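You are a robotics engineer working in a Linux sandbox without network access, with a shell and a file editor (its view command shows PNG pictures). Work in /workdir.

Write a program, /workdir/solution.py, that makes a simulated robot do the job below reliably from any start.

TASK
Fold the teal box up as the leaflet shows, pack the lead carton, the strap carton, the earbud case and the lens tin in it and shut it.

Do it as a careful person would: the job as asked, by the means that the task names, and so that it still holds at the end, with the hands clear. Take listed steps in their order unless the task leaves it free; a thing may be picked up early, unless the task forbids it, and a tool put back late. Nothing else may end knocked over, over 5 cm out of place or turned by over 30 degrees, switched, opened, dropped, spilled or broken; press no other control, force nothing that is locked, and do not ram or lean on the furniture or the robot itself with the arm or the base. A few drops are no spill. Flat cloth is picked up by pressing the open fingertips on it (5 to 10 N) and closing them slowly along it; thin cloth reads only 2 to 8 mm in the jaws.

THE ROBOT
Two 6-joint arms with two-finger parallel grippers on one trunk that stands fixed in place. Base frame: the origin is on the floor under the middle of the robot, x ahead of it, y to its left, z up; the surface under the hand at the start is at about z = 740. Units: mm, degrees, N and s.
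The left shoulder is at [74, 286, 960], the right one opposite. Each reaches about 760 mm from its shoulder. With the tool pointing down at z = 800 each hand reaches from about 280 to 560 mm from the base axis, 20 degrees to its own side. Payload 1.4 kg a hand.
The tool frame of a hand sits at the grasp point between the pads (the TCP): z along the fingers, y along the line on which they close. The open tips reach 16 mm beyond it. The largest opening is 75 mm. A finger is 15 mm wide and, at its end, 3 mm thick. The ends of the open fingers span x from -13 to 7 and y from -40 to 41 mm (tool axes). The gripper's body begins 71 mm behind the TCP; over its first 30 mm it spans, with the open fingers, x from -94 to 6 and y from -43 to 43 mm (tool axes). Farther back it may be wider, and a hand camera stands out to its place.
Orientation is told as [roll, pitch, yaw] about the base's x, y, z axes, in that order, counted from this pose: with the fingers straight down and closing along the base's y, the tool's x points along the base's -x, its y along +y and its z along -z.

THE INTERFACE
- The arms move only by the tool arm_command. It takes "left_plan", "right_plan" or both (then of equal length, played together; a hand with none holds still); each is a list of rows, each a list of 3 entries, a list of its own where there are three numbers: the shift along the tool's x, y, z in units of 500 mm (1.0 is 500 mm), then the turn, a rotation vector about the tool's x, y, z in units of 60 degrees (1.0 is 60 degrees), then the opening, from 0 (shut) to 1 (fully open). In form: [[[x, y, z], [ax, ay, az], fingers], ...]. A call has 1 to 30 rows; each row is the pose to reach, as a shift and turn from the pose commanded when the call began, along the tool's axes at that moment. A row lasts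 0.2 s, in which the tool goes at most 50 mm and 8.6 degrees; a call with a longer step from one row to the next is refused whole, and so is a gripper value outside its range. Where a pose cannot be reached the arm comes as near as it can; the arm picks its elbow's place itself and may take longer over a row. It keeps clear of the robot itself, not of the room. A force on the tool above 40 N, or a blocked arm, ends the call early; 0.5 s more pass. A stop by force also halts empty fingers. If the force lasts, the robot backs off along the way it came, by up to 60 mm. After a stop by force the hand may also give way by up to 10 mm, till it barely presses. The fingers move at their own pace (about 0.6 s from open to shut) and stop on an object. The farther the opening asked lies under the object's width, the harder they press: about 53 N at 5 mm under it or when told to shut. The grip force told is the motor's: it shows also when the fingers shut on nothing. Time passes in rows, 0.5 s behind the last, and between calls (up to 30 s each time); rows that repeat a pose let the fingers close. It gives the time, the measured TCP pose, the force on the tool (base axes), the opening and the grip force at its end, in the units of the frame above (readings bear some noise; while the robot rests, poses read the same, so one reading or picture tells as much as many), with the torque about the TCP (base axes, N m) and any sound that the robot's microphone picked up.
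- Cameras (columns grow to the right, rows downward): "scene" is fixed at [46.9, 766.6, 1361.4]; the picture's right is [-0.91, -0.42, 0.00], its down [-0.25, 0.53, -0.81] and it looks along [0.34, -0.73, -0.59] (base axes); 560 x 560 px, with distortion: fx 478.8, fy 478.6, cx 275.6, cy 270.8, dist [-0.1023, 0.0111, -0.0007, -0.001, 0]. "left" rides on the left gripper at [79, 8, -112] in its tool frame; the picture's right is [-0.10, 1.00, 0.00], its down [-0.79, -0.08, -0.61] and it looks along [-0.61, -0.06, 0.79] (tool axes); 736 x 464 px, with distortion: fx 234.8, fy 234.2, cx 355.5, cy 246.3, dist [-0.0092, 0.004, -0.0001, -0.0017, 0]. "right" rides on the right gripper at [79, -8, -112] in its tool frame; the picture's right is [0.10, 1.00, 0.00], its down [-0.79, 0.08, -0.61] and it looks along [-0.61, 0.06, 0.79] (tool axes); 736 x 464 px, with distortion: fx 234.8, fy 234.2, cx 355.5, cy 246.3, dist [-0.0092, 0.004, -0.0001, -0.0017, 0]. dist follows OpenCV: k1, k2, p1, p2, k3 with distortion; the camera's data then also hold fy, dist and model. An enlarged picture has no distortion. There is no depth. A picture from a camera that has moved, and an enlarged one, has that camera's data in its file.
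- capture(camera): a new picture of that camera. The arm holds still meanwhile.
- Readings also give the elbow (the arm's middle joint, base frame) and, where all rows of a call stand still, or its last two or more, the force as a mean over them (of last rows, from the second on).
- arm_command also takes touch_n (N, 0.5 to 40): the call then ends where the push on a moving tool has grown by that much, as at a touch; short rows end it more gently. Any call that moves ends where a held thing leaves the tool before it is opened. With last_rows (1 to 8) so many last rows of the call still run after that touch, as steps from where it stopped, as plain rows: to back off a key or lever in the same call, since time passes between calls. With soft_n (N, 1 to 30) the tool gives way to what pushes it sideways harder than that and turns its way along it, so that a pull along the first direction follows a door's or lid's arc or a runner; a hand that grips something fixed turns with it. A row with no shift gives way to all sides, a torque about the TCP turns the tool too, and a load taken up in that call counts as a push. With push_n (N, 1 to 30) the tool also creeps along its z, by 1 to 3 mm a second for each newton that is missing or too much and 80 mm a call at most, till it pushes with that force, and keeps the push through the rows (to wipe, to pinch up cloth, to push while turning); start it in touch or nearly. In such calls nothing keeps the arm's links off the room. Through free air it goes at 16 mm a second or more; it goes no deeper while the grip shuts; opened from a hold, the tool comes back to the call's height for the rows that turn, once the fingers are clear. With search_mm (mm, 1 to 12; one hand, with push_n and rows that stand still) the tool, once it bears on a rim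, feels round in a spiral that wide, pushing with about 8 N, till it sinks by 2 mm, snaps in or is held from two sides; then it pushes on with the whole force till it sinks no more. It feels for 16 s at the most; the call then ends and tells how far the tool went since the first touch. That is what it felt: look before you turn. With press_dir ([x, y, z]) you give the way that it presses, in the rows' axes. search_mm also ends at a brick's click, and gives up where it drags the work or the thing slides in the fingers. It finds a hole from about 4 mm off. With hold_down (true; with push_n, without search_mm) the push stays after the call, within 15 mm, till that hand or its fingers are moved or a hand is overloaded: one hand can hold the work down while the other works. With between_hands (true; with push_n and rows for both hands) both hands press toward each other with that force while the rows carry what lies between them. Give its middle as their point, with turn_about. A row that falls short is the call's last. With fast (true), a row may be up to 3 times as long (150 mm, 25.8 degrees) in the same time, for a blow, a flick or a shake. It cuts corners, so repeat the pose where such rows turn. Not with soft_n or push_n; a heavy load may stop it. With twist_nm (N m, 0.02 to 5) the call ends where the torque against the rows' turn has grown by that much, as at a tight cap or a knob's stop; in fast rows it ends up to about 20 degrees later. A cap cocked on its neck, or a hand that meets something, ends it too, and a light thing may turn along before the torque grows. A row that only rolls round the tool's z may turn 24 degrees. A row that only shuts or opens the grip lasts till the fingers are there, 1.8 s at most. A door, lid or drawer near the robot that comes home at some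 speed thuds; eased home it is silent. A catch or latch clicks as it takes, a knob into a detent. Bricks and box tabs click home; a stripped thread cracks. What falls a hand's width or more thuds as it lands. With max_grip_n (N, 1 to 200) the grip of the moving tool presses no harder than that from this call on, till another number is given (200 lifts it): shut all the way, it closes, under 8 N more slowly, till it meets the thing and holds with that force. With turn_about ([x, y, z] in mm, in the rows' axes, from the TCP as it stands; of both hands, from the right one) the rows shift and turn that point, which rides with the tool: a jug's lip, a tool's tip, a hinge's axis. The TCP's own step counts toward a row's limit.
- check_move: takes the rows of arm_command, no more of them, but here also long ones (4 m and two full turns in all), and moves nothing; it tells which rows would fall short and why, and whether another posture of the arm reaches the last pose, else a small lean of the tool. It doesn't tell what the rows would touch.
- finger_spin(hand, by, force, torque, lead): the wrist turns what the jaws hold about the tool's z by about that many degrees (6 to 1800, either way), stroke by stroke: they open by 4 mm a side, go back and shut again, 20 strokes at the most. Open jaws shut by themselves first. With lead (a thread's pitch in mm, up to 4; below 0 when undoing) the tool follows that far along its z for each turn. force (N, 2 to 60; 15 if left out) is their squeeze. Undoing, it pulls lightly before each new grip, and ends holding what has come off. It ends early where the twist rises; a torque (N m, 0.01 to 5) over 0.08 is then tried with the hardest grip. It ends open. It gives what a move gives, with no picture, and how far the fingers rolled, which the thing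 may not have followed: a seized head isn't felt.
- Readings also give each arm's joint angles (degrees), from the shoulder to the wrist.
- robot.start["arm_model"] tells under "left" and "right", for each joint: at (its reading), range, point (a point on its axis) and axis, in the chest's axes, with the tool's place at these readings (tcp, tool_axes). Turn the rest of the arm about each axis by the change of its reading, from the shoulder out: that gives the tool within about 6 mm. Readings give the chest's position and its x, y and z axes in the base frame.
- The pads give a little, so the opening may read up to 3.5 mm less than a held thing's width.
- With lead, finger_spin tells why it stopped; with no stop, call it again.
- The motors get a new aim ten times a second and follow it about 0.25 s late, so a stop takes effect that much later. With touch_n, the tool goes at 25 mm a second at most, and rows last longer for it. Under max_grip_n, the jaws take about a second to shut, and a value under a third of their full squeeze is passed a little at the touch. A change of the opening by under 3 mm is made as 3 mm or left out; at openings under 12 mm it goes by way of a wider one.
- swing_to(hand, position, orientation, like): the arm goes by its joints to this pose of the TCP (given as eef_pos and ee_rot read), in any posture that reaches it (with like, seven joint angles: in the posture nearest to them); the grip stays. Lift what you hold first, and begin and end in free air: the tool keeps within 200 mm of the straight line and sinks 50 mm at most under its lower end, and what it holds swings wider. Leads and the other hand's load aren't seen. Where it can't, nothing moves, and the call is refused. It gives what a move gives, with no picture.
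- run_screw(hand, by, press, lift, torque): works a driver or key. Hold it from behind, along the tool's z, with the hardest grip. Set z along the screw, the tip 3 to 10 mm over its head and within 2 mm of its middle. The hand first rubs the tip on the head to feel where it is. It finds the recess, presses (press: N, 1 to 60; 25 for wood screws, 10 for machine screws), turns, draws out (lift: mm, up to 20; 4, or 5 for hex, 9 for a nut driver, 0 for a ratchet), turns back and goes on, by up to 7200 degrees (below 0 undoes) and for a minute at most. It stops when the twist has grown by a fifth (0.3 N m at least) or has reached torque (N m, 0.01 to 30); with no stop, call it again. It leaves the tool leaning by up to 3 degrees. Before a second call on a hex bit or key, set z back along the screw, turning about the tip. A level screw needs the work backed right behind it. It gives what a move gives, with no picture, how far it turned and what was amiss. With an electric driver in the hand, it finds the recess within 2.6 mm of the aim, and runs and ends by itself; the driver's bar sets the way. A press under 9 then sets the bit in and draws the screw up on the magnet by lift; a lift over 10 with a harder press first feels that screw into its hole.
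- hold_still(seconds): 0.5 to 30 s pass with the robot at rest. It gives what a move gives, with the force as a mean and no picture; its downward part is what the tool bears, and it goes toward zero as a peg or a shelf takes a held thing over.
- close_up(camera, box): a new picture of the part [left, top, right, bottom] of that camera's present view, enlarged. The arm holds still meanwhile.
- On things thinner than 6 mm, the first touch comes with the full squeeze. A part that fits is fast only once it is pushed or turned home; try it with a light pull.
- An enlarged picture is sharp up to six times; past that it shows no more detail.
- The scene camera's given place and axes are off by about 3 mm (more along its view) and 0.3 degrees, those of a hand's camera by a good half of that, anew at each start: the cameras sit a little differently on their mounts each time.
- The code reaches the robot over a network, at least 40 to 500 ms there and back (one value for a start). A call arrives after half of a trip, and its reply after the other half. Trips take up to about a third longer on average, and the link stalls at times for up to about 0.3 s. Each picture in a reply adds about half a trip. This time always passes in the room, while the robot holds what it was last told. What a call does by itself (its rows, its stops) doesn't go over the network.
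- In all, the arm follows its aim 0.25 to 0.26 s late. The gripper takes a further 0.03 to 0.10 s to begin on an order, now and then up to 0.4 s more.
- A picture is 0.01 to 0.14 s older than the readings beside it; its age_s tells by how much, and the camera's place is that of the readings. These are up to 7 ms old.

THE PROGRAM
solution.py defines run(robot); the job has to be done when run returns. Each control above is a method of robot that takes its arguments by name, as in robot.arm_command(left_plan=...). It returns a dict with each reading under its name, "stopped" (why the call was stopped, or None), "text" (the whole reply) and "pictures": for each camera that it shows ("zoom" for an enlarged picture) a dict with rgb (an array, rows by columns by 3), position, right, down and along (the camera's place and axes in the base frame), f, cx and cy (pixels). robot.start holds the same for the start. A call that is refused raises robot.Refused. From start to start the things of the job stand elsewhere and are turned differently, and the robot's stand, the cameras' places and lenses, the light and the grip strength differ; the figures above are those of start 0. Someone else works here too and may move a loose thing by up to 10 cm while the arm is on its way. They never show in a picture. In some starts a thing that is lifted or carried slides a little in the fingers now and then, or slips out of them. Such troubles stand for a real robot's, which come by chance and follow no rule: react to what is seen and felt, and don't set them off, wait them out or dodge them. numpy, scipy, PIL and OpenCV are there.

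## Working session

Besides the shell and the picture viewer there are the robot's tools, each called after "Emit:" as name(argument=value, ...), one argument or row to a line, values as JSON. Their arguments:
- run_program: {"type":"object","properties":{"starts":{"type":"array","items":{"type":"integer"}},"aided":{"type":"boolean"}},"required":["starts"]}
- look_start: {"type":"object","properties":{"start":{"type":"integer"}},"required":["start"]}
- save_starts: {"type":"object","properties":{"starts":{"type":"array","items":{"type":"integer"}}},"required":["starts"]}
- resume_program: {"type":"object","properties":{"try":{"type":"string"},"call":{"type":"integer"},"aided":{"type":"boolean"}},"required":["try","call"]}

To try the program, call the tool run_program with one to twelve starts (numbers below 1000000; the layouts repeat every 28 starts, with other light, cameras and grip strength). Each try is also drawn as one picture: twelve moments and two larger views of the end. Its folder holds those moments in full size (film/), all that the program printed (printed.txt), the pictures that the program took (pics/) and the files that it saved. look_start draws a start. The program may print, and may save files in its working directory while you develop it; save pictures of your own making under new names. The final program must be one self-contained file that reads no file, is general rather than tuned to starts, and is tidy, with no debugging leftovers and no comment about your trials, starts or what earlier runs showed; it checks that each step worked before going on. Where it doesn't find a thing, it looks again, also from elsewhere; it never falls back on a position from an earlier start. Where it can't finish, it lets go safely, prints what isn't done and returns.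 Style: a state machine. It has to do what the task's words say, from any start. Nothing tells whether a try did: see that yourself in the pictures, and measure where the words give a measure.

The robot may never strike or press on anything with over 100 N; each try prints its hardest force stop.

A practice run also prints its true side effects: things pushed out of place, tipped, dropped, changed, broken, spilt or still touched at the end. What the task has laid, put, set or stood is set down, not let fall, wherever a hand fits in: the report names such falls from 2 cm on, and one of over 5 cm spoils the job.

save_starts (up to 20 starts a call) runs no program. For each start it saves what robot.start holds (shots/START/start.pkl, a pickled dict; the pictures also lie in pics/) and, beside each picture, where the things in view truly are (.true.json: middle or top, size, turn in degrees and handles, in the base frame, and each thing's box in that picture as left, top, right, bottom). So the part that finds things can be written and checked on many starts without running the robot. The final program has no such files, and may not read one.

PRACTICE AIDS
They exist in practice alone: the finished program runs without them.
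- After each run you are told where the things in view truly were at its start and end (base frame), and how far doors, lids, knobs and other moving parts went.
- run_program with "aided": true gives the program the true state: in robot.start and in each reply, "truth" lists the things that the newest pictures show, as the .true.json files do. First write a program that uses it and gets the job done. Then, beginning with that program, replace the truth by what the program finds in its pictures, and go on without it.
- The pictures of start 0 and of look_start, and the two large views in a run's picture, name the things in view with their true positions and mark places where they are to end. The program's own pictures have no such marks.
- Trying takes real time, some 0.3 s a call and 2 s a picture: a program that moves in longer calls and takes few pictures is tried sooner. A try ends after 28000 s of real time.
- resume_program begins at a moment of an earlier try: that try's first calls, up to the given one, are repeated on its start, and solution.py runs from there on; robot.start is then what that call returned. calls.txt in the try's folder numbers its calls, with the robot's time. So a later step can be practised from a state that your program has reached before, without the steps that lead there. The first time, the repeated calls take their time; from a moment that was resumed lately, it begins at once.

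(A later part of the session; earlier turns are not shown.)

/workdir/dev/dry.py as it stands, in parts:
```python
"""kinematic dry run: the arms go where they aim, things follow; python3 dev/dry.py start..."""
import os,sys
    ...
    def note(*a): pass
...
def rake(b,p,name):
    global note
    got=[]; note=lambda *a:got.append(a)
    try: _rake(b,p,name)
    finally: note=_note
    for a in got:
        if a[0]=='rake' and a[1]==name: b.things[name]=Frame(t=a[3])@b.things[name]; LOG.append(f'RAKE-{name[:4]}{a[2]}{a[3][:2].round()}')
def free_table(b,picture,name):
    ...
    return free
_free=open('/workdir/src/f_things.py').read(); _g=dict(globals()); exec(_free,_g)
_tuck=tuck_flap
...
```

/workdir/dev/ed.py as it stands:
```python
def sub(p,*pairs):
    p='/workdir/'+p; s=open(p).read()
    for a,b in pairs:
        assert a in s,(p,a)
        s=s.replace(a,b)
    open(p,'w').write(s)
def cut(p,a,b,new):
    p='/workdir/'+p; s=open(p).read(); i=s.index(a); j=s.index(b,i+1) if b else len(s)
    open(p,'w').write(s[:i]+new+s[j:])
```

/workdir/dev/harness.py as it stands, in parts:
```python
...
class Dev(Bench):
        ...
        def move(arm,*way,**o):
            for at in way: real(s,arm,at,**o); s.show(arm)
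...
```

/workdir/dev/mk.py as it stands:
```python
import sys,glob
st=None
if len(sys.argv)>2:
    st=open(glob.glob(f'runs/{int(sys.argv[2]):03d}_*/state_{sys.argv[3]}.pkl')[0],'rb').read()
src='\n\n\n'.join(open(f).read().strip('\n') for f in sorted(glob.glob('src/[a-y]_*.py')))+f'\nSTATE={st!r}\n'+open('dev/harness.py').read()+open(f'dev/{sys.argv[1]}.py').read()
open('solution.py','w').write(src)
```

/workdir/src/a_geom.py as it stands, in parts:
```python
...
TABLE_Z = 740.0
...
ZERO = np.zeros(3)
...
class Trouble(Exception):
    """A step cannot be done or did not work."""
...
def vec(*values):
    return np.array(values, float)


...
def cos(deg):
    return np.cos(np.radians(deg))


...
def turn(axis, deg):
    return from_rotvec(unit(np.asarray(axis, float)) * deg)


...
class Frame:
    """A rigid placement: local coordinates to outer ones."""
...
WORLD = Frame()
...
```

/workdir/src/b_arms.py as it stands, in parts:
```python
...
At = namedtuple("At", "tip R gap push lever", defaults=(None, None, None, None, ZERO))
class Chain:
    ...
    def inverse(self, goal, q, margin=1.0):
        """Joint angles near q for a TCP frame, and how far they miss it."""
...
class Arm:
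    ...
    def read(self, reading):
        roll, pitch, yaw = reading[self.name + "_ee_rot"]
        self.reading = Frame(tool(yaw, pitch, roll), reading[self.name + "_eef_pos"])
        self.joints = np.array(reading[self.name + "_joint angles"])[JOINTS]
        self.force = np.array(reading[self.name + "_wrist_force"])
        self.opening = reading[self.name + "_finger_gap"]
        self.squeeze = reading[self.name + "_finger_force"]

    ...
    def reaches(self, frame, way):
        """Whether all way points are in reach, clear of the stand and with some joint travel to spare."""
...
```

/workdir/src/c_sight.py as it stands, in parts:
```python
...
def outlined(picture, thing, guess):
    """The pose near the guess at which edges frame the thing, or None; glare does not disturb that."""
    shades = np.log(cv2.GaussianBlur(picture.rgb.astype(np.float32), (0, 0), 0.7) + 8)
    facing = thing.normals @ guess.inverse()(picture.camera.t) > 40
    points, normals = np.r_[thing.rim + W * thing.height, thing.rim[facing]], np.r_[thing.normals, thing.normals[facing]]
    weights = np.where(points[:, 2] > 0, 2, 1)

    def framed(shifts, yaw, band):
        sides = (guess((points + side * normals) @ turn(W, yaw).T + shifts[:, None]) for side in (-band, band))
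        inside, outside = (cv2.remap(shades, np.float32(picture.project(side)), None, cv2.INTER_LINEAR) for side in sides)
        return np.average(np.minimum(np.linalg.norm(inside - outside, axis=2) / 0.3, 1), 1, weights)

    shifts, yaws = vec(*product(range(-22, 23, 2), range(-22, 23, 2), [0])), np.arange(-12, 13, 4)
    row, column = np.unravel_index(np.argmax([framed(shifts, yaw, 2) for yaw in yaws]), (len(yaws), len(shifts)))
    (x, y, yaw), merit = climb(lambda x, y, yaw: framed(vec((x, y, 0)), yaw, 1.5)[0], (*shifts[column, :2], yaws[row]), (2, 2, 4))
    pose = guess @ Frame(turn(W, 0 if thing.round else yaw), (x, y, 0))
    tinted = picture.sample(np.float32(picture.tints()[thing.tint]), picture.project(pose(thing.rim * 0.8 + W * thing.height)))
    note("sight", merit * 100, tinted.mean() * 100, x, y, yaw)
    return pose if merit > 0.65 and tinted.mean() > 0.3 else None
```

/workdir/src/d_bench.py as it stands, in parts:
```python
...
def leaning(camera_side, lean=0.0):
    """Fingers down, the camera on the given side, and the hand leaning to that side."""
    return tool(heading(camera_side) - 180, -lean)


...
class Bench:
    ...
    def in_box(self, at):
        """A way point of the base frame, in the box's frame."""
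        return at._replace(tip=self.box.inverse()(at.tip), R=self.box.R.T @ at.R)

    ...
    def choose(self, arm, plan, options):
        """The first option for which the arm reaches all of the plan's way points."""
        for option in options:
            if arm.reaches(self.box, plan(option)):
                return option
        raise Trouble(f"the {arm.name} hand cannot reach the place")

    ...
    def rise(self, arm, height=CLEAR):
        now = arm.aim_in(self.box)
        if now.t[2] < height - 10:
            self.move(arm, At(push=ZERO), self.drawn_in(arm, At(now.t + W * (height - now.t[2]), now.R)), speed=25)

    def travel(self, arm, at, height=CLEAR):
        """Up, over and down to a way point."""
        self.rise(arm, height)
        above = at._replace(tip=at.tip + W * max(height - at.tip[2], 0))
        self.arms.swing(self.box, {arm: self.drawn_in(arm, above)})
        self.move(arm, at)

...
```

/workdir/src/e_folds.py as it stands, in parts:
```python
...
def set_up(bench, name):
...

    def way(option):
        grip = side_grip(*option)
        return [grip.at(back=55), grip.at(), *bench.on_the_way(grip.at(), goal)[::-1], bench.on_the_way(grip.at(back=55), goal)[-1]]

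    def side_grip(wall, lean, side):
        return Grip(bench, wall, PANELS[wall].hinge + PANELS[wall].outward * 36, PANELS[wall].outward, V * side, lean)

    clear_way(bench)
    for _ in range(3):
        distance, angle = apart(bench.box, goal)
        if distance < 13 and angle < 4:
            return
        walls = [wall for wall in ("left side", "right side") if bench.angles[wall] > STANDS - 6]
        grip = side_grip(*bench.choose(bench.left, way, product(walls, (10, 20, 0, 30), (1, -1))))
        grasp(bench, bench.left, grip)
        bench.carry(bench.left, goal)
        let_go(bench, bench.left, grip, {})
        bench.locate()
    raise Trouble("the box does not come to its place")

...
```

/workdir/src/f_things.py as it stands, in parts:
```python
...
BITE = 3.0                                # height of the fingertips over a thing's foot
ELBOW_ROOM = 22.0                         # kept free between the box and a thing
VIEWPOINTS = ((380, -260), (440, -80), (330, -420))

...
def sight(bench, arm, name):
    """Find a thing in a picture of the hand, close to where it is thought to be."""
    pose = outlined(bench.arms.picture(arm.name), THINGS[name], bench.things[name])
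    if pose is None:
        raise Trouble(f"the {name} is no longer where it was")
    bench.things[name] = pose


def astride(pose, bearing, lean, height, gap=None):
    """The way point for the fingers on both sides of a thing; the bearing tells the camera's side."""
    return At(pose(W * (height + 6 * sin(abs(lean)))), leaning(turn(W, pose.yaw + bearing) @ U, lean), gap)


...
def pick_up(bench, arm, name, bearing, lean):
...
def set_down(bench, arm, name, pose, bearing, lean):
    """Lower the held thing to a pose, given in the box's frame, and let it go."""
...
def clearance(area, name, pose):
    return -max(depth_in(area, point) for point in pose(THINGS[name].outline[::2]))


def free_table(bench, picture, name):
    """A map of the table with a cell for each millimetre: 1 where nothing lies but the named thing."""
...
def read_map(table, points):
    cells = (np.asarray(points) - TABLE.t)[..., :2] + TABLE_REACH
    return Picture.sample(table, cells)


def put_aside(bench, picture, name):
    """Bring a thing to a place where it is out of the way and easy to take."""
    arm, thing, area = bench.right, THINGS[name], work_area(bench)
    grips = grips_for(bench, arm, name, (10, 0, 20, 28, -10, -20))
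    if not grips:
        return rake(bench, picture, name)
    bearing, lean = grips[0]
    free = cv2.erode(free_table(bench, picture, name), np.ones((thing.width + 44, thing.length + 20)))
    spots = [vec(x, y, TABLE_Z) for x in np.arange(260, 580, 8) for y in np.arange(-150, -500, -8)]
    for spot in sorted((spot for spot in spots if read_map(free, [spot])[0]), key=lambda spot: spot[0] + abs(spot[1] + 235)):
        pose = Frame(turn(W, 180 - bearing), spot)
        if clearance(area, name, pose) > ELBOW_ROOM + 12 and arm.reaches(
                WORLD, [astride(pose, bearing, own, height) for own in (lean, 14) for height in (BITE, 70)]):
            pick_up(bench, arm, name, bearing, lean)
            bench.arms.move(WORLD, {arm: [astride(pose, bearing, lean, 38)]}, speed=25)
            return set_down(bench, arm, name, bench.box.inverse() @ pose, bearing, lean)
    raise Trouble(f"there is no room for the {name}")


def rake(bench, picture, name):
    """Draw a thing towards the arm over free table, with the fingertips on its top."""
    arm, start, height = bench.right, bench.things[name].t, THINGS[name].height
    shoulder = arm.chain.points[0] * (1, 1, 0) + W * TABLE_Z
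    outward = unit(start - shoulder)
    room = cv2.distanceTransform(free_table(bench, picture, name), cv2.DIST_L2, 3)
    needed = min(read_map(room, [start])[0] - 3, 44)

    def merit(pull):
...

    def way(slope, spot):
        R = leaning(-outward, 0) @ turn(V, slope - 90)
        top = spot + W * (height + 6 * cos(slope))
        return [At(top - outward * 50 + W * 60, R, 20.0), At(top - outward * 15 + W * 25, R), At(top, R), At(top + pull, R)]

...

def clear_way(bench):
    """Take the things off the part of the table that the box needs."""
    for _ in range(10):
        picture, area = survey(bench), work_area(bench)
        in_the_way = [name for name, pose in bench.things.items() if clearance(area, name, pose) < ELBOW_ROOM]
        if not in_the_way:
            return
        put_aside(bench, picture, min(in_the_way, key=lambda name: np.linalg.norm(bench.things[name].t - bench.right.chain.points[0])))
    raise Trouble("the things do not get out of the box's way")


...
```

```bash
cd /workdir && python3 - <<'E'
exec(open('/workdir/dev/ed.py').read())
sub('src/c_sight.py',('merit > 0.65 and','merit > 0.6 and'))
cut('src/f_things.py','    def way(slope, spot):','def clear_way','''    def way(option):
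        short, (slope, roll, gap) = option
        R = leaning(-outward, 0) @ turn(V, slope - 90) @ turn(W, roll)
        top = bench.things[name].t - outward * short + W * (height + (2 if roll else 6 * cos(slope)))
        return [At(top - outward * 50 + W * 60, R, gap), At(top - outward * 15 + W * 25, R), At(top + W * 12, R), At(top, R),
                At(top + pull * (0.4 if roll else 1), R)]

    option = bench.choose(arm, lambda option: list(map(bench.in_box, way(option))), product((0, 8, 14), RAKES))
    note("rake", name, option[0], option[1], pull)
    bench.travel(arm, bench.in_box(way(option)[0]))
    sight(bench, arm, name)
    bench.arms.move(WORLD, {arm: way(option)[1:2]})
    sight(bench, arm, name)
    *_, over, on, end = way(option)
    bench.arms.move(WORLD, {arm: [over, on, At(push=-W * 6), end, At(push=ZERO)]}, speed=8)
    bench.rise(arm, 80)


''')
cut('src/f_things.py','    bearing, lean = grips[0]','def rake','''    free = cv2.erode(free_table(bench, picture, name), np.ones((thing.width + 44, thing.length + 20)))
    spots = [vec(x, y, TABLE_Z) for x in np.arange(260, 620, 8) for y in np.arange(-150, -500, -8)]
    spots = sorted((spot for spot in spots if read_map(free, [spot])[0]), key=lambda spot: spot[0] + abs(spot[1] + 235))
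    for spot in (spot for spot in spots if clearance(area, name, Frame(t=spot)) > ELBOW_ROOM + 12):
        for bearing, lean in grips[:8]:
            pose = Frame(turn(W, 180 - bearing), spot)
            if arm.reaches(WORLD, [astride(pose, bearing, own, height) for own in (lean, max(lean, 14)) for height in (BITE, 70)]):
                pick_up(bench, arm, name, bearing, lean)
                bench.arms.move(WORLD, {arm: [astride(pose, bearing, lean, 38)]}, speed=25)
                return set_down(bench, arm, name, bench.box.inverse() @ pose, bearing, lean)
    raise Trouble(f"there is no room for the {name}")


''')
sub('src/f_things.py',('VIEWPOINTS = ','RAKES = [(slope, 0, 20.0) for slope in (70, 60, 50, 42, 35)] + [(slope, -90, 0.0) for slope in (30, 25, 21)]   # slope, roll, opening\nVIEWPOINTS = '))
sub('dev/dry.py',("Frame(t=a[3])@b.things[name]; LOG.append(f'RAKE-{name[:4]}{a[2]}{a[3][:2].round()}')","Frame(t=a[4]*(.4 if a[3][1] else 1))@b.things[name]; LOG.append(f'RAKE-{name[:4]}{a[2]}{a[3]}{a[4][:2].round()}')"))
E
sh dev/dryall.sh 2>&1 | cut -c1-170
```

```text
0 ok edge 250 -450 1222 stra10 lead10 .
1 ok edge 244 -465 1200 stra10 lens10 .
2 ok edge 265 -441 1258 earb10 lens20 RAKE-lead0(50, 0, 20.0)[-168.  -65.] lead10 .
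3 ok edge 247 -450 1269 lead10 stra10 earb10 lead8 stra8 earb8 RAKE-lens0(42, 0, 20.0)[-160. -217.] lens14
4 ok edge 291 -450 1304 earb10 lead10 stra20 RAKE-lens0(50, 0, 20.0)[-140.  -54.] lens10 .
5 ok edge 246 -365 1259 stra10 earb20 lens28 .
6 ok edge 353 -450 1206 stra10 lead14 stra8 earb8 lens28 lens14
7 ok edge 248 -441 1299 stra10 lens10 earb10 .
8 ok edge 300 -450 1295 earb10 stra10 RAKE-lead0(60, 0, 20.0)[-127.  -47.] lead10 .
9 ok edge 297 -450 1228 stra10 lead14 stra8 RAKE-earb0(50, 0, 20.0)[-180.    2.] earb8 lens14
10 ok edge 302 -415 1230 lead10 RAKE-earb0(60, 0, 20.0)[-134.  -17.] earb10 .
11 ok edge 294 -391 1291 stra10 earb20 lens20 RAKE-lead0(50, 0, 20.0)[-173.  -48.] .
12 ok edge 256 -450 1275 lens10 stra10 lead10 earb10 .
13 ok edge 247 -365 1289 earb10 lead10 stra10 lens28 .
14 ok edge 351 -450 1313 lead10 lens0 lead8 RAKE-stra0(50, 0, 20.0)[-150.    3.] stra8 RAKE-earb8(25, -90, 0.0)[-276.  -72.] RAKE-earb0(50, 0, 20.0)[-160.  -42.] earb8 le
15 edge 307 FAIL fold the near side wall there is no room for the earbud case ['<lambda>', 'fold_side', 'clear_way'] lead10 stra10 lens20 RAKE-earb0(42, 0, 20.0)[-187.  -
16 ok edge 243 -450 1324 lens10 lead10 earb10 RAKE-stra0(42, 0, 20.0)[-123. -170.] stra10 .
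17 ok edge 296 -450 1262 lead10 stra10 earb28 lead8 stra8 earb8 RAKE-lens0(50, 0, 20.0)[-161.  -36.] lens14
18 ok edge 154 -441 1166 lead8 stra8 earb14 lens14
19 ok edge 281 -365 1344 lead10 lens20 RAKE-stra0(60, 0, 20.0)[-149.   16.] stra10 RAKE-earb0(50, 0, 20.0)[-135.  -65.] earb10 .
20 ok edge 204 -365 1251 lens10 stra10 lead10 earb-20 .
21 ok edge 196 -441 1215 stra10 lens10 earb10 .
22 ok edge 247 -341 1267 lead10 lens10 stra28 earb28 .
23 ok edge 278 -500 1198 lead14 stra8 RAKE-earb0(42, 0, 20.0)[-188.  -93.] earb8 lens14
24 ok edge 156 -291 1292 lens10 lead10 stra10 RAKE-earb0(60, 0, 20.0)[-94. -47.] earb10 .
25 ok edge 346 -450 1230 lead14 RAKE-stra0(35, 0, 20.0)[-220.  -45.] stra8 earb8 RAKE-lens0(50, 0, 20.0)[-179.   16.] lens14
26 ok edge 191 -491 1190 stra10 lens10 .
27 ok edge 248 -441 1204 stra10 lens0 .
```

```bash
cd /workdir && sed -i 's/np.ones((thing.width + 44, thing.length + 20))/np.ones((thing.width + 44, thing.length + 12))/' src/f_things.py && python3 dev/dry.py -q 15 | cut -c1-250 && python3 dev/mk.py full && python3 -c "import ast;ast.parse(open('solution.py').read())"
```

```text
15 ok edge 307 -291 1322 lead10 stra10 lens0 RAKE-earb0(42, 0, 20.0)[-187.  -56.] earb20 lead8 stra8 earb14 lens14
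```

Emit:
run_program(
  starts=[24,19,4,13,21,42,43,31,44,50,53,39],
  aided=true,
)

```text
start 24: the program ran to its end; ended at 2370 s after 908 calls; force stops 4, the hardest at 51 N; side effects: none; picture: runs/109_start24/film.png
truly, at the start (base frame, mm): teal box middle [366.0, 320.0, 741.0], turned 29.0 degrees; lead carton middle [277.0, 42.0, 750.0], turned 108.0 degrees; teal box inside top [365.0, 322.0, 743.0], turned 29.0 degrees; strap carton middle [373.0, 11.0, 748.0], turned -166.0 degrees; earbud case middle [499.0, 28.0, 750.0], turned -11.0 degrees; lens tin middle [347.0, -156.0, 749.0], turned -60.0 degrees; yellow lead middle [337.0, -335.0, 742.0]; teal box left side middle [258.0, 261.0, 741.0], turned to 0.0 degrees (shut 90.0, open 0.0); large yellow plug middle [458.0, -359.0, 744.0], turned -90.0 degrees; small red plug middle [457.0, -421.0, 744.0], turned -90.0 degrees; teal box left front ear middle [307.0, 171.0, 741.0], turned to -0.0 degrees (shut 90.0, open 0.0); small yellow plug middle [457.0, -311.0, 744.0], turned -90.0 degrees; teal box front wall middle [415.0, 230.0, 741.0], turned to -0.0 degrees (shut 90.0, open 0.0); teal box left back ear middle [209.0, 351.0, 741.0], turned to 0.0 degrees (shut 90.0, open 0.0); teal box wall top middle [430.0, 203.0, 741.0], turned to -0.0 degrees (shut 90.0, open 0.0); teal box back wall middle [316.0, 411.0, 741.0], turned to -0.0 degrees (shut 90.0, open 0.0)
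truly, at the end (base frame, mm): teal box middle [401.0, 24.0, 741.0], turned -8.0 degrees; lead carton middle [378.0, -242.0, 750.0], turned -1.0 degrees; teal box inside top [401.0, 26.0, 743.0], turned -8.0 degrees; strap carton middle [603.0, -255.0, 748.0], turned -179.0 degrees; earbud case middle [531.0, -243.0, 750.0], turned -1.0 degrees; lens tin middle [308.0, -241.0, 749.0], turned -6.0 degrees
truly, parts that move: teal box left side turns from 90 (shut) to 0 (open) degrees: 0 at the start, 0 to 153.9 on the way, 90.1 at the end; teal box left front ear turns from 90 (shut) to 0 (open) degrees: -0 at the start, -47.4 to 149.4 on the way, 87.9 at the end; teal box front wall turns from 90 (shut) to 0 (open) degrees: -0 at the start, -0.5 to 90.5 on the way, 50.8 at the end; teal box left back ear turns from 90 (shut) to 0 (open) degrees: 0 at the start, -47.7 to 149.4 on the way, 87.4 at the end; teal box wall top turns from 90 (shut) to 0 (open) degrees: -0 at the start, -4.3 to 82.7 on the way, 18.6 at the end; teal box back wall turns from 90 (shut) to 0 (open) degrees: -0 at the start, -8.8 to 90.5 on the way, 38.6 at the end; teal box inner wall turns from 90 (shut) to 0 (open) degrees: -0 at the start, -0 to 127.4 on the way, 73.9 at the end; teal box right front ear turns from 90 (shut) to 0 (open) degrees: -0 at the start, -26.4 to 129.5 on the way, 84.6 at the end
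Trouble in 'lock the front wall': a move ended early: stopped in row 7 (right hand): the force on the tool passed its limit at 40 N (the readings are 
Trouble in 'lock the front wall': a move ended early: stopped in row 20 (left hand): the arm was blocked (forearm on the other arm); the commanded pos
Trouble in 'lock the front wall': a move ended early: stopped in row 3 (left hand): the force on the tool passed its limit at 51 N (the readings are f
Trouble in 'lock the front wall': a move ended early: stopped in row 5 (left hand): the arm was blocked (forearm on the other arm); the commanded pose
Trouble in 'lock the front wall': a move ended early: stopped in row 20 (left hand): the force on the tool passed its limit at 40 N (the readings are 
Trouble in 'lock the front wall': a move ended early: stopped in row 20 (left hand): the force on the tool passed its limit at 40 N (the readings are 
Trouble in 'lock the front wall': a move ended early: stopped in row 23 (right hand): the arm was blocked; the commanded pose is now the measured one.
Not done: lock the front wall, crease the back wall, raise the back wall, fold the near wing, fold the far wing, fold the flap, pack the things, shut

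start 19: the program ran to its end; ended at 2311 s after 876 calls; force stops 3, the hardest at 44 N; side effects: none; picture: runs/109_start19/film.png
truly, at the start (base frame, mm): teal box middle [423.0, 229.0, 741.0], turned 1.0 degrees; lead carton middle [386.0, -80.0, 750.0], turned 45.0 degrees; teal box inside top [423.0, 231.0, 743.0], turned 1.0 degrees; strap carton middle [631.0, -160.0, 748.0], turned -58.0 degrees; earbud case middle [598.0, -39.0, 750.0], turned -107.0 degrees; lens tin middle [547.0, -162.0, 749.0], turned -83.0 degrees; teal box left front ear middle [302.0, 124.0, 741.0], turned to -0.0 degrees (shut 90.0, open 0.0); teal box left side middle [299.0, 227.0, 741.0], turned to -0.0 degrees (shut 90.0, open 0.0); teal box front wall middle [425.0, 126.0, 741.0], turned to -0.0 degrees (shut 90.0, open 0.0); teal box wall top middle [425.0, 96.0, 741.0], turned to -0.0 degrees (shut 90.0, open 0.0); yellow lead middle [437.0, -385.0, 742.0]; teal box inner wall middle [426.0, 66.0, 741.0], turned to -0.0 degrees (shut 90.0, open 0.0); teal box left back ear middle [298.0, 329.0, 741.0], turned to 0.0 degrees (shut 90.0, open 0.0); teal box back wall middle [421.0, 332.0, 741.0], turned to -0.0 degrees (shut 90.0, open 0.0); teal box right front ear middle [548.0, 129.0, 741.0], turned to -0.0 degrees (shut 90.0, open 0.0); teal box right side middle [546.0, 231.0, 741.0], turned to 0.0 degrees (shut 90.0, open 0.0)
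truly, at the end (base frame, mm): teal box middle [391.0, 12.0, 741.0], turned -9.0 degrees; lead carton middle [339.0, -248.0, 750.0], turned -2.0 degrees; teal box inside top [391.0, 14.0, 743.0], turned -9.0 degrees; strap carton middle [421.0, -301.0, 748.0], turned -2.0 degrees; earbud case middle [560.0, -258.0, 750.0], turned 176.0 degrees; lens tin middle [601.0, -332.0, 749.0], turned -46.0 degrees
truly, parts that move: teal box left front ear turns from 90 (shut) to 0 (open) degrees: -0 at the start, -43.1 to 149 on the way, 87.8 at the end; teal box left side turns from 90 (shut) to 0 (open) degrees: -0 at the start, -0 to 152.5 on the way, 90.5 at the end; teal box front wall turns from 90 (shut) to 0 (open) degrees: -0 at the start, -2.1 to 90.6 on the way, 50.9 at the end; teal box wall top turns from 90 (shut) to 0 (open) degrees: -0 at the start, -0.2 to 79.8 on the way, 45.7 at the end; teal box inner wall turns from 90 (shut) to 0 (open) degrees: -0 at the start, -1.2 to 128.4 on the way, 69.7 at the end; teal box left back ear turns from 90 (shut) to 0 (open) degrees: 0 at the start, -43.4 to 149.6 on the way, 87.7 at the end; teal box back wall turns from 90 (shut) to 0 (open) degrees: -0 at the start, -12 to 90.5 on the way, 39.1 at the end; teal box right front ear turns from 90 (shut) to 0 (open) degrees: -0 at the start, -27.5 to 138.2 on the way, 85.6 at the end
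Trouble in 'lock the front wall': a move ended early: stopped in row 3 (right hand): the held thing left the tool; the commanded pose is now the measu
Trouble in 'lock the front wall': a move ended early: stopped in row 3 (right hand): the held thing left the tool; the commanded pose is now the measu
Trouble in 'lock the front wall': a move ended early: stopped in row 20 (left hand): the arm was blocked (forearm on the other arm); the commanded pos
Trouble in 'lock the front wall': a move ended early: right hand out of reach, approached as far as the arm can: row 1 (row 1: the arm can't take that
Trouble in 'lock the front wall': a move ended early: stopped in row 20 (left hand): the force on the tool passed its limit at 40 N (the readings are 
Trouble in 'lock the front wall': a move ended early: stopped in row 23 (left hand): the force on the tool passed its limit at 44 N (the readings are 
Trouble in 'lock the front wall': a move ended early: stopped in row 20 (left hand): the force on the tool passed its limit at 40 N (the readings are 
Not done: lock the front wall, crease the back wall, raise the back wall, fold the near wing, fold the far wing, fold the flap, pack the things, shut

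start 4: the program ran to its end; ended at 1312 s after 549 calls; force stops 2, the hardest at 40 N; side effects: none; picture: runs/109_start4/film.png
truly, at the start (base frame, mm): teal box middle [455.0, 130.0, 741.0], turned 7.0 degrees; lead carton middle [529.0, -162.0, 750.0], turned -53.0 degrees; teal box inside top [455.0, 132.0, 743.0], turned 7.0 degrees; strap carton middle [489.0, -53.0, 751.0], turned -91.0 degrees; earbud case middle [391.0, -218.0, 750.0], turned -175.0 degrees; lens tin middle [615.0, -84.0, 749.0], turned 29.0 degrees; teal box left side middle [333.0, 114.0, 741.0], turned to 0.0 degrees (shut 90.0, open 0.0); teal box left front ear middle [346.0, 13.0, 741.0], turned to -0.0 degrees (shut 90.0, open 0.0); teal box left back ear middle [320.0, 216.0, 741.0], turned to 0.0 degrees (shut 90.0, open 0.0); teal box front wall middle [468.0, 28.0, 741.0], turned to -0.0 degrees (shut 90.0, open 0.0); teal box wall top middle [472.0, -2.0, 741.0], turned to -0.0 degrees (shut 90.0, open 0.0); teal box back wall middle [442.0, 232.0, 741.0], turned to 0.0 degrees (shut 90.0, open 0.0); teal box inner wall middle [476.0, -31.0, 741.0], turned to 0.0 degrees (shut 90.0, open 0.0); teal box left lid wing middle [318.0, 319.0, 741.0], turned to 0.0 degrees (shut 90.0, open 0.0); teal box right side middle [577.0, 146.0, 741.0], turned to -0.0 degrees (shut 90.0, open 0.0); teal box lid middle [429.0, 330.0, 741.0], turned to 0.0 degrees (shut 90.0, open 0.0)
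truly, at the end (base frame, mm): teal box middle [377.0, 26.0, 742.0], turned -15.0 degrees; lead carton middle [344.0, -307.0, 750.0], turned 180.0 degrees; teal box inside top [378.0, 28.0, 743.0], turned -15.0 degrees; strap carton middle [415.0, -236.0, 748.0], turned -179.0 degrees; earbud case middle [341.0, -237.0, 750.0], turned 178.0 degrees; lens tin middle [412.0, -301.0, 749.0], turned 82.0 degrees
truly, parts that move: teal box left side turns from 90 (shut) to 0 (open) degrees: 0 at the start, 0 to 161 on the way, 91.9 at the end; teal box left front ear turns from 90 (shut) to 0 (open) degrees: -0 at the start, -77.9 to 92.5 on the way, 42 at the end; teal box left back ear turns from 90 (shut) to 0 (open) degrees: 0 at the start, -77.9 to 150.4 on the way, 88.3 at the end; teal box front wall turns from 90 (shut) to 0 (open) degrees: -0 at the start, -3.7 to 2.1 on the way, 0.9 at the end; teal box wall top turns from 90 (shut) to 0 (open) degrees: -0 at the start, -0.2 to 0.8 on the way, 0.5 at the end; teal box back wall turns from 90 (shut) to 0 (open) degrees: 0 at the start, -7.9 to 5.7 on the way, -1.3 at the end; teal box inner wall turns from 90 (shut) to 0 (open) degrees: 0 at the start, -0.1 to 1.8 on the way, 0.2 at the end; teal box left lid wing turns from 90 (shut) to 0 (open) degrees: 0 at the start, 0 to 0.2 on the way, 0.2 at the end
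Trouble in 'fold the far side wall': a move ended early: stopped in row 1 (left hand): the force on the tool passed its limit at 40 N (the readings ar
Trouble in 'fold the far side wall': a move ended early: stopped in row 1 (left hand): the force on the tool passed its limit at 40 N (the readings ar
Trouble in 'turn the near front ear in': the right hand does not see the box as expected.
Trouble in 'turn the near front ear in': the right hand has not got the card between its pads.
Trouble in 'turn the near front ear in': the right hand has not got the card between its pads.
Trouble in 'turn the near front ear in': the right hand has not got the card between its pads.
Trouble in 'turn the near front ear in': the right hand has not got the card between its pads.
Trouble in 'turn the near front ear in': the right hand has not got the card between its pads.
Trouble in 'turn the near front ear in': the right hand has not got the card between its pads.
Trouble in 'turn the near front ear in': the right hand has not got the card between its pads.
Not done: turn the near front ear in, turn the far front ear in, fold the front wall, lock the front wall, crease the back wall, raise the back wall,

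start 13: the program ran to its end; ended at 1272 s after 566 calls; force stops 0; side effects: none; picture: runs/109_start13/film.png
truly, at the start (base frame, mm): teal box middle [408.0, 222.0, 741.0], turned -2.0 degrees; lead carton middle [307.0, 8.0, 752.0], turned 44.0 degrees; teal box inside top [409.0, 224.0, 743.0], turned -2.0 degrees; strap carton middle [447.0, -49.0, 748.0], turned 55.0 degrees; earbud case middle [327.0, -90.0, 750.0], turned 180.0 degrees; lens tin middle [569.0, -43.0, 749.0], turned 65.0 degrees; teal box left side middle [285.0, 227.0, 741.0], turned to 0.0 degrees (shut 90.0, open 0.0); teal box front wall middle [404.0, 119.0, 741.0], turned to -0.0 degrees (shut 90.0, open 0.0); teal box left front ear middle [281.0, 125.0, 741.0], turned to -0.0 degrees (shut 90.0, open 0.0); yellow lead middle [387.0, -385.0, 742.0]; teal box wall top middle [403.0, 89.0, 741.0], turned to 0.0 degrees (shut 90.0, open 0.0); teal box inner wall middle [401.0, 60.0, 741.0], turned to 0.0 degrees (shut 90.0, open 0.0); teal box back wall middle [413.0, 325.0, 741.0], turned to 0.0 degrees (shut 90.0, open 0.0); teal box left back ear middle [290.0, 330.0, 741.0], turned to 0.0 degrees (shut 90.0, open 0.0); teal box right side middle [532.0, 217.0, 741.0], turned to -0.0 degrees (shut 90.0, open 0.0); teal box right front ear middle [527.0, 114.0, 742.0], turned to -0.0 degrees (shut 90.0, open 0.0)
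truly, at the end (base frame, mm): teal box middle [385.0, 14.0, 743.0], turned -8.0 degrees; lead carton middle [361.0, -249.0, 750.0], turned -2.0 degrees; teal box inside top [385.0, 15.0, 744.0], turned -8.0 degrees; strap carton middle [291.0, -310.0, 748.0], turned -1.0 degrees; earbud case middle [286.0, -244.0, 750.0], turned 180.0 degrees; lens tin middle [434.0, -250.0, 749.0], turned 124.0 degrees
truly, parts that move: teal box left side turns from 90 (shut) to 0 (open) degrees: 0 at the start, 0 to 149.4 on the way, 85 at the end; teal box front wall turns from 90 (shut) to 0 (open) degrees: -0 at the start, -17.9 to 2 on the way, -3 at the end; teal box left front ear turns from 90 (shut) to 0 (open) degrees: -0 at the start, -32.1 to 148.7 on the way, 87 at the end; teal box wall top turns from 90 (shut) to 0 (open) degrees: 0 at the start, 0 to 19.7 on the way, 7.4 at the end; teal box inner wall turns from 90 (shut) to 0 (open) degrees: 0 at the start, 0 to 81.2 on the way, 45.9 at the end; teal box back wall turns from 90 (shut) to 0 (open) degrees: 0 at the start, -6.7 to 19.5 on the way, 4 at the end; teal box left back ear turns from 90 (shut) to 0 (open) degrees: 0 at the start, -32.5 to 149 on the way, 86.7 at the end; teal box right side turns from 90 (shut) to 0 (open) degrees: -0 at the start, -0 to 141.1 on the way, 64.8 at the end
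Trouble in 'turn the near front ear in': the left hand does not see the box as expected.
Trouble in 'turn the far front ear in': the right hand has not got the card between its pads.
Trouble in 'fold the front wall': the right hand does not see the box as expected.
Trouble in 'fold the front wall': the right hand does not see the box as expected.
Trouble in 'fold the front wall': the left hand does not see the box as expected.
Trouble in 'fold the front wall': the right hand does not see the box as expected.
Trouble in 'fold the front wall': the left hand does not see the box as expected.
Trouble in 'fold the front wall': the left hand does not see the box as expected.
Trouble in 'fold the front wall': the left hand does not see the box as expected.
Not done: fold the front wall, lock the front wall, crease the back wall, raise the back wall, fold the near wing, fold the far wing, fold the flap, p

start 21: the program ran to its end; ended at 2394 s after 902 calls; force stops 5, the hardest at 52 N; side effects: none; picture: runs/109_start21/film.png
truly, at the start (base frame, mm): teal box middle [425.0, 74.0, 742.0], turned -12.0 degrees; lead carton middle [290.0, -280.0, 750.0], turned 10.0 degrees; teal box inside top [426.0, 76.0, 743.0], turned -12.0 degrees; strap carton middle [261.0, -156.0, 748.0], turned -124.0 degrees; earbud case middle [482.0, -197.0, 750.0], turned -115.0 degrees; lens tin middle [395.0, -191.0, 749.0], turned 164.0 degrees; teal box left side middle [305.0, 98.0, 742.0], turned to -0.0 degrees (shut 90.0, open 0.0); teal box left front ear middle [284.0, -2.0, 742.0], turned to -0.0 degrees (shut 90.0, open 0.0); teal box inner wall middle [393.0, -85.0, 742.0], turned to 0.0 degrees (shut 90.0, open 0.0); teal box left back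 ear middle [325.0, 199.0, 742.0], turned to -0.0 degrees (shut 90.0, open 0.0); small yellow plug middle [457.0, -461.0, 744.0], turned -90.0 degrees; teal box wall top middle [399.0, -57.0, 742.0], turned to -0.0 degrees (shut 90.0, open 0.0); teal box front wall middle [405.0, -27.0, 742.0], turned to 0.0 degrees (shut 90.0, open 0.0); yellow lead middle [337.0, -485.0, 742.0]; large yellow plug middle [458.0, -509.0, 744.0], turned -90.0 degrees; teal box back wall middle [446.0, 175.0, 742.0], turned to -0.1 degrees (shut 90.0, open 0.0)
truly, at the end (base frame, mm): teal box middle [376.0, 26.0, 741.0], turned -10.0 degrees; lead carton middle [414.0, -2.0, 753.0], turned -7.0 degrees; teal box inside top [376.0, 28.0, 743.0], turned -10.0 degrees; strap carton middle [334.0, 2.0, 751.0], turned 170.0 degrees; earbud case middle [341.0, 57.0, 753.0], turned 169.0 degrees; lens tin middle [424.0, 51.0, 752.0], turned 6.0 degrees
truly, parts that move: teal box left side turns from 90 (shut) to 0 (open) degrees: -0 at the start, -0 to 150 on the way, 89.7 at the end; teal box left front ear turns from 90 (shut) to 0 (open) degrees: -0 at the start, -33.8 to 148.9 on the way, 87.8 at the end; teal box inner wall turns from 90 (shut) to 0 (open) degrees: 0 at the start, -1.4 to 124 on the way, 68.5 at the end; teal box left back ear turns from 90 (shut) to 0 (open) degrees: -0 at the start, -34.2 to 148.8 on the way, 87.1 at the end; teal box wall top turns from 90 (shut) to 0 (open) degrees: -0 at the start, -0.2 to 80.3 on the way, 46.3 at the end; teal box front wall turns from 90 (shut) to 0 (open) degrees: 0 at the start, -1.2 to 90.7 on the way, 51.5 at the end; teal box back wall turns from 90 (shut) to 0 (open) degrees: -0.1 at the start, -2.8 to 90.5 on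 the way, 31.5 at the end; teal box right front ear turns from 90 (shut) to 0 (open) degrees: -0 at the start, -37.9 to 134.3 on the way, 86.8 at the end
Trouble in 'lock the front wall': a move ended early: stopped in row 3 (right hand): the held thing left the tool; the commanded pose is now the measu
Trouble in 'pack the things': a move ended early: stopped in row 2 (right hand): the force on the tool passed its limit at 41 N (the readings are from
Trouble in 'lock the front wall': a move ended early: stopped in row 3 (right hand): the force on the tool passed its limit at 42 N (the readings are 
Trouble in 'lock the front wall': a move ended early: stopped in row 25 (left hand): the force on the tool passed its limit at 44 N (the readings are 
Trouble in 'lock the front wall': a move ended early: stopped in row 22 (left hand): the arm was blocked (forearm on the other arm); the commanded pos
Trouble in 'lock the front wall': a move ended early: stopped in row 2 (left hand): the force on the tool passed its limit at 52 N (the readings are f
Trouble in 'lock the front wall': a move ended early: stopped in row 22 (left hand): the arm was blocked (forearm on the other arm); the commanded pos
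Trouble in 'lock the front wall': a move ended early: stopped in row 25 (left hand): the force on the tool passed its limit at 43 N (the readings are 
Not done: lock the front wall, crease the back wall, raise the back wall, fold the near wing, fold the far wing, fold the flap, pack the things, shut

start 42: the program ran to its end; ended at 2338 s after 846 calls; force stops 0; side effects: none; picture: runs/109_start42/film.png
truly, at the start (base frame, mm): teal box middle [552.0, 134.0, 741.0], turned 28.0 degrees; lead carton middle [452.0, -122.0, 750.0], turned 84.0 degrees; teal box inside top [551.0, 135.0, 743.0], turned 28.0 degrees; strap carton middle [648.0, -208.0, 748.0], turned 71.0 degrees; earbud case middle [765.0, -116.0, 750.0], turned 33.0 degrees; lens tin middle [535.0, -136.0, 749.0], turned 38.0 degrees; teal box left back ear middle [395.0, 165.0, 741.0], turned to 0.0 degrees (shut 90.0, open 0.0); teal box left side middle [444.0, 75.0, 741.0], turned to 0.0 degrees (shut 90.0, open 0.0); teal box left lid wing middle [356.0, 260.0, 741.0], turned to 0.0 degrees (shut 90.0, open 0.0); teal box left front ear middle [493.0, -15.0, 741.0], turned to -0.0 degrees (shut 90.0, open 0.0); teal box back wall middle [503.0, 225.0, 741.0], turned to -0.0 degrees (shut 90.0, open 0.0); teal box lid middle [456.0, 311.0, 741.0], turned to -0.0 degrees (shut 90.0, open 0.0); yellow lead middle [487.0, -435.0, 742.0]; teal box front wall middle [601.0, 43.0, 741.0], turned to -0.0 degrees (shut 90.0, open 0.0); teal box wall top middle [616.0, 17.0, 741.0], turned to -0.0 degrees (shut 90.0, open 0.0); teal box lid flap middle [412.0, 393.0, 741.0], turned to 0.0 degrees (shut 90.0, open 0.0)
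truly, at the end (base frame, mm): teal box middle [437.0, -37.0, 741.0], turned 1.0 degrees; lead carton middle [482.0, -60.0, 753.0], turned -2.0 degrees; teal box inside top [437.0, -35.0, 743.0], turned 1.0 degrees; earbud case middle [401.0, -9.0, 753.0], turned 1.0 degrees; lens tin middle [484.0, 1.0, 752.0], turned 160.0 degrees
truly, parts that move: teal box left back ear turns from 90 (shut) to 0 (open) degrees: 0 at the start, -21 to 149.2 on the way, 89.5 at the end; teal box left side turns from 90 (shut) to 0 (open) degrees: 0 at the start, 0 to 145.4 on the way, 89.7 at the end; teal box left lid wing turns from 90 (shut) to 0 (open) degrees: 0 at the start, 0 to 151.9 on the way, 89.3 at the end; teal box left front ear turns from 90 (shut) to 0 (open) degrees: -0 at the start, -20.8 to 149 on the way, 89.6 at the end; teal box back wall turns from 90 (shut) to 0 (open) degrees: -0 at the start, -1.2 to 90.5 on the way, 87.8 at the end; teal box lid turns from 90 (shut) to 0 (open) degrees: -0 at the start, -0.7 to 94.9 on the way, 94.9 at the end; teal box front wall turns from 90 (shut) to 0 (open) degrees: -0 at the start, -0.6 to 90.6 on the way, 89.7 at the end; teal box wall top turns from 90 (shut) to 0 (open) degrees: -0 at the start, -0.2 to 82.8 on the way, 73.7 at the end
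Trouble in 'fold the near side wall': a move ended early: stopped in row 1 (left hand): the held thing left the tool; the commanded pose is now the me
Trouble in 'shut the lid': a move ended early: stopped in row 5 (left hand): the held thing left the tool; the commanded pose is now the measured one.
The box is folded, packed and shut.

start 43: the program ran to its end; ended at 2208 s after 864 calls; force stops 0; side effects: none; picture: runs/109_start43/film.png
truly, at the start (base frame, mm): teal box middle [503.0, 228.0, 741.0], turned -13.0 degrees; lead carton middle [417.0, -166.0, 750.0], turned 10.0 degrees; teal box inside top [504.0, 229.0, 743.0], turned -13.0 degrees; strap carton middle [390.0, -9.0, 748.0], turned 159.0 degrees; earbud case middle [631.0, -14.0, 750.0], turned -103.0 degrees; lens tin middle [504.0, -85.0, 749.0], turned 103.0 degrees; teal box left front ear middle [360.0, 155.0, 741.0], turned to -0.0 degrees (shut 90.0, open 0.0); teal box left side middle [383.0, 255.0, 741.0], turned to 0.0 degrees (shut 90.0, open 0.0); teal box front wall middle [480.0, 127.0, 741.0], turned to -0.0 degrees (shut 90.0, open 0.0); teal box wall top middle [474.0, 98.0, 741.0], turned to -0.0 degrees (shut 90.0, open 0.0); teal box inner wall middle [467.0, 69.0, 741.0], turned to -0.0 degrees (shut 90.0, open 0.0); teal box left back ear middle [406.0, 355.0, 741.0], turned to 0.0 degrees (shut 90.0, open 0.0); teal box back wall middle [526.0, 328.0, 741.0], turned to -0.0 degrees (shut 90.0, open 0.0); yellow lead middle [437.0, -335.0, 742.0]; teal box right front ear middle [600.0, 100.0, 741.0], turned to -0.0 degrees (shut 90.0, open 0.0); teal box right side middle [623.0, 200.0, 741.0], turned to 0.0 degrees (shut 90.0, open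 0.0)
truly, at the end (base frame, mm): teal box middle [431.0, -51.0, 741.0], turned 3.0 degrees; lead carton middle [475.0, -74.0, 753.0], turned 2.0 degrees; strap carton middle [392.0, -80.0, 751.0], turned -177.0 degrees; earbud case middle [389.0, -22.0, 753.0], turned -178.0 degrees
truly, parts that move: teal box left front ear turns from 90 (shut) to 0 (open) degrees: -0 at the start, -30.1 to 148.6 on the way, 89.6 at the end; teal box left side turns from 90 (shut) to 0 (open) degrees: 0 at the start, 0 to 149 on the way, 89.7 at the end; teal box front wall turns from 90 (shut) to 0 (open) degrees: -0 at the start, -1.2 to 90.6 on the way, 89.8 at the end; teal box wall top turns from 90 (shut) to 0 (open) degrees: -0 at the start, -0.2 to 82.6 on the way, 72.5 at the end; teal box inner wall turns from 90 (shut) to 0 (open) degrees: -0 at the start, -0.1 to 124.6 on the way, 106.4 at the end; teal box left back ear turns from 90 (shut) to 0 (open) degrees: 0 at the start, -30.5 to 148.4 on the way, 89.5 at the end; teal box back wall turns from 90 (shut) to 0 (open) degrees: -0 at the start, -10.8 to 90.5 on the way, 87.8 at the end; teal box right front ear turns from 90 (shut) to 0 (open) degrees: -0 at the start, -27.8 to 142 on the way, 89.6 at the end
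Trouble in 'turn the near back ear in': the right hand does not see the box as expected.
Trouble in 'turn the near back ear in': the right hand does not see the box as expected.
Trouble in 'shut the lid': the right hand does not see the box as expected.
The box is folded, packed and shut.

start 31: the program ran to its end; ended at 2502 s after 1099 calls; force stops 1, the hardest at 40 N; side effects: none; picture: runs/109_start31/film.png
truly, at the start (base frame, mm): teal box middle [432.0, 239.0, 741.0], turned 16.0 degrees; lead carton middle [380.0, -137.0, 750.0], turned -63.0 degrees; teal box inside top [431.0, 240.0, 743.0], turned 16.0 degrees; strap carton middle [336.0, -39.0, 748.0], turned 165.0 degrees; earbud case middle [280.0, 82.0, 750.0], turned 9.0 degrees; lens tin middle [660.0, -38.0, 749.0], turned -95.0 degrees; teal box left side middle [313.0, 205.0, 741.0], turned to 0.0 degrees (shut 90.0, open 0.0); teal box left back ear middle [285.0, 304.0, 741.0], turned to 0.0 degrees (shut 90.0, open 0.0); teal box back wall middle [403.0, 338.0, 741.0], turned to -0.0 degrees (shut 90.0, open 0.0); yellow lead middle [387.0, -335.0, 742.0]; teal box left front ear middle [341.0, 107.0, 741.0], turned to -0.0 degrees (shut 90.0, open 0.0); small red plug middle [507.0, -421.0, 744.0], turned -90.0 degrees; teal box front wall middle [460.0, 140.0, 741.0], turned to -0.0 degrees (shut 90.0, open 0.0); teal box left lid wing middle [268.0, 405.0, 741.0], turned to 0.0 degrees (shut 90.0, open 0.0); large yellow plug middle [508.0, -359.0, 744.0], turned -90.0 degrees; teal box lid middle [377.0, 432.0, 741.0], turned to 0.0 degrees (shut 90.0, open 0.0)
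truly, at the end (base frame, mm): teal box middle [426.0, -42.0, 741.0], turned -1.0 degrees; lead carton middle [477.0, -68.0, 753.0], turned 180.0 degrees; teal box inside top [426.0, -41.0, 743.0], turned -1.0 degrees; strap carton middle [382.0, -68.0, 751.0], turned 179.0 degrees; earbud case middle [385.0, -10.0, 753.0], turned 1.0 degrees; lens tin middle [640.0, -39.0, 763.0], turned -63.0 degrees
truly, parts that move: teal box left side turns from 90 (shut) to 0 (open) degrees: 0 at the start, 0 to 160.4 on the way, 89 at the end; teal box left back ear turns from 90 (shut) to 0 (open) degrees: 0 at the start, -70.4 to 150 on the way, 87.9 at the end; teal box back wall turns from 90 (shut) to 0 (open) degrees: -0 at the start, -5.7 to 90.5 on the way, 31.5 at the end; teal box left front ear turns from 90 (shut) to 0 (open) degrees: -0 at the start, -70.3 to 149.3 on the way, 89.6 at the end; teal box front wall turns from 90 (shut) to 0 (open) degrees: -0 at the start, -2.1 to 90.6 on the way, 89.7 at the end; teal box left lid wing turns from 90 (shut) to 0 (open) degrees: 0 at the start, 0 to 150.6 on the way, 88.7 at the end; teal box lid turns from 90 (shut) to 0 (open) degrees: 0 at the start, -0.6 to 24.1 on the way, 9.4 at the end; teal box wall top turns from 90 (shut) to 0 (open) degrees: -0 at the start, -0.1 to 80.9 on the way, 72.8 at the end
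Trouble in 'fold the near side wall': the things do not get out of the box's way.
Trouble in 'fold the near side wall': a move ended early: stopped in row 1 (left hand): the force on the tool passed its limit at 40 N (the readings a
Trouble in 'pack the things': the lens tin is nowhere to be seen.
Trouble in 'pack the things': the lens tin is nowhere to be seen.
Trouble in 'pack the things': the lens tin is nowhere to be seen.
Trouble in 'pack the things': the lens tin is nowhere to be seen.
Trouble in 'pack the things': the lens tin is nowhere to be seen.
Trouble in 'pack the things': the lens tin cannot be drawn into reach.
Trouble in 'pack the things': the lens tin is nowhere to be seen.
Trouble in 'pack the things': the lens tin is nowhere to be seen.
Not done: pack the things, shut the lid.

start 44: the program ran to its end; ended at 2037 s after 815 calls; force stops 6, the hardest at 40 N; side effects: none; picture: runs/109_start44/film.png
truly, at the start (base frame, mm): teal box middle [389.0, 210.0, 742.0], turned 11.0 degrees; lead carton middle [424.0, -203.0, 750.0], turned 160.0 degrees; teal box inside top [389.0, 212.0, 743.0], turned 11.0 degrees; strap carton middle [587.0, 56.0, 748.0], turned -97.0 degrees; earbud case middle [383.0, -83.0, 750.0], turned 99.0 degrees; lens tin middle [317.0, -201.0, 749.0], turned -45.0 degrees; teal box front wall middle [409.0, 109.0, 742.0], turned to 0.0 degrees (shut 90.0, open 0.0); teal box left side middle [268.0, 186.0, 742.0], turned to -0.0 degrees (shut 90.0, open 0.0); teal box left front ear middle [289.0, 85.0, 742.0], turned to -0.0 degrees (shut 90.0, open 0.0); teal box wall top middle [415.0, 79.0, 742.0], turned to -0.0 degrees (shut 90.0, open 0.0); yellow lead middle [387.0, -435.0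, 742.0]; teal box inner wall middle [421.0, 50.0, 742.0], turned to 0.0 degrees (shut 90.0, open 0.0); teal box back wall middle [369.0, 311.0, 742.0], turned to -0.1 degrees (shut 90.0, open 0.0); teal box left back ear middle [248.0, 286.0, 742.0], turned to -0.0 degrees (shut 90.0, open 0.0); teal box right side middle [510.0, 234.0, 742.0], turned to -0.0 degrees (shut 90.0, open 0.0); teal box right front ear middle [530.0, 133.0, 742.0], turned to -0.0 degrees (shut 90.0, open 0.0)
truly, at the end (base frame, mm): teal box middle [389.0, 210.0, 742.0], turned 11.0 degrees; lead carton middle [348.0, -248.0, 750.0], turned -179.0 degrees; teal box inside top [389.0, 212.0, 743.0], turned 11.0 degrees; strap carton middle [586.0, 60.0, 748.0], turned -99.0 degrees; earbud case middle [285.0, -311.0, 750.0], turned -3.0 degrees; lens tin middle [284.0, -249.0, 749.0], turned 44.0 degrees
truly, parts that move: teal box front wall turns from 90 (shut) to 0 (open) degrees: 0 at the start, 0 to 0 on the way, 0 at the end; teal box left side turns from 90 (shut) to 0 (open) degrees: -0 at the start, -0 to -0 on the way, -0 at the end; teal box left front ear turns from 90 (shut) to 0 (open) degrees: -0 at the start, -0 to -0 on the way, -0 at the end; teal box wall top turns from 90 (shut) to 0 (open) degrees: -0 at the start, -0 to -0 on the way, -0 at the end; teal box inner wall turns from 90 (shut) to 0 (open) degrees: 0 at the start, 0 to 0 on the way, 0 at the end; teal box back wall turns from 90 (shut) to 0 (open) degrees: -0.1 at the start, -0.1 to -0.1 on the way, -0.1 at the end; teal box left back ear turns from 90 (shut) to 0 (open) degrees: -0 at the start, -0 to -0 on the way, -0 at the end; teal box right side turns from 90 (shut) to 0 (open) degrees: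 -0 at the start, -0 to -0 on the way, -0 at the end
Trouble in 'fold the near side wall': the things do not get out of the box's way.
Trouble in 'fold the near side wall': the things do not get out of the box's way.
Trouble in 'fold the near side wall': a move ended early: stopped in row 14 (right hand): the force on the tool passed its limit at 40 N (the readings
Trouble in 'fold the near side wall': a move ended early: stopped in row 13 (right hand): the force on the tool passed its limit at 40 N (the readings
Trouble in 'fold the near side wall': a move ended early: stopped in row 14 (right hand): the force on the tool passed its limit at 40 N (the readings
Trouble in 'fold the near side wall': a move ended early: stopped in row 14 (right hand): the force on the tool passed its limit at 40 N (the readings
Trouble in 'fold the near side wall': a move ended early: stopped in row 13 (right hand): the force on the tool passed its limit at 40 N (the readings
Trouble in 'fold the near side wall': a move ended early: stopped in row 13 (right hand): the force on the tool passed its limit at 40 N (the readings
Not done: fold the near side wall, fold the far side wall, turn the near back ear in, turn the far back ear in, turn the near front ear in, turn the f

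start 50: the program ran to its end; ended at 2228 s after 922 calls; force stops 1, the hardest at 40 N; side effects: none; picture: runs/109_start50/film.png
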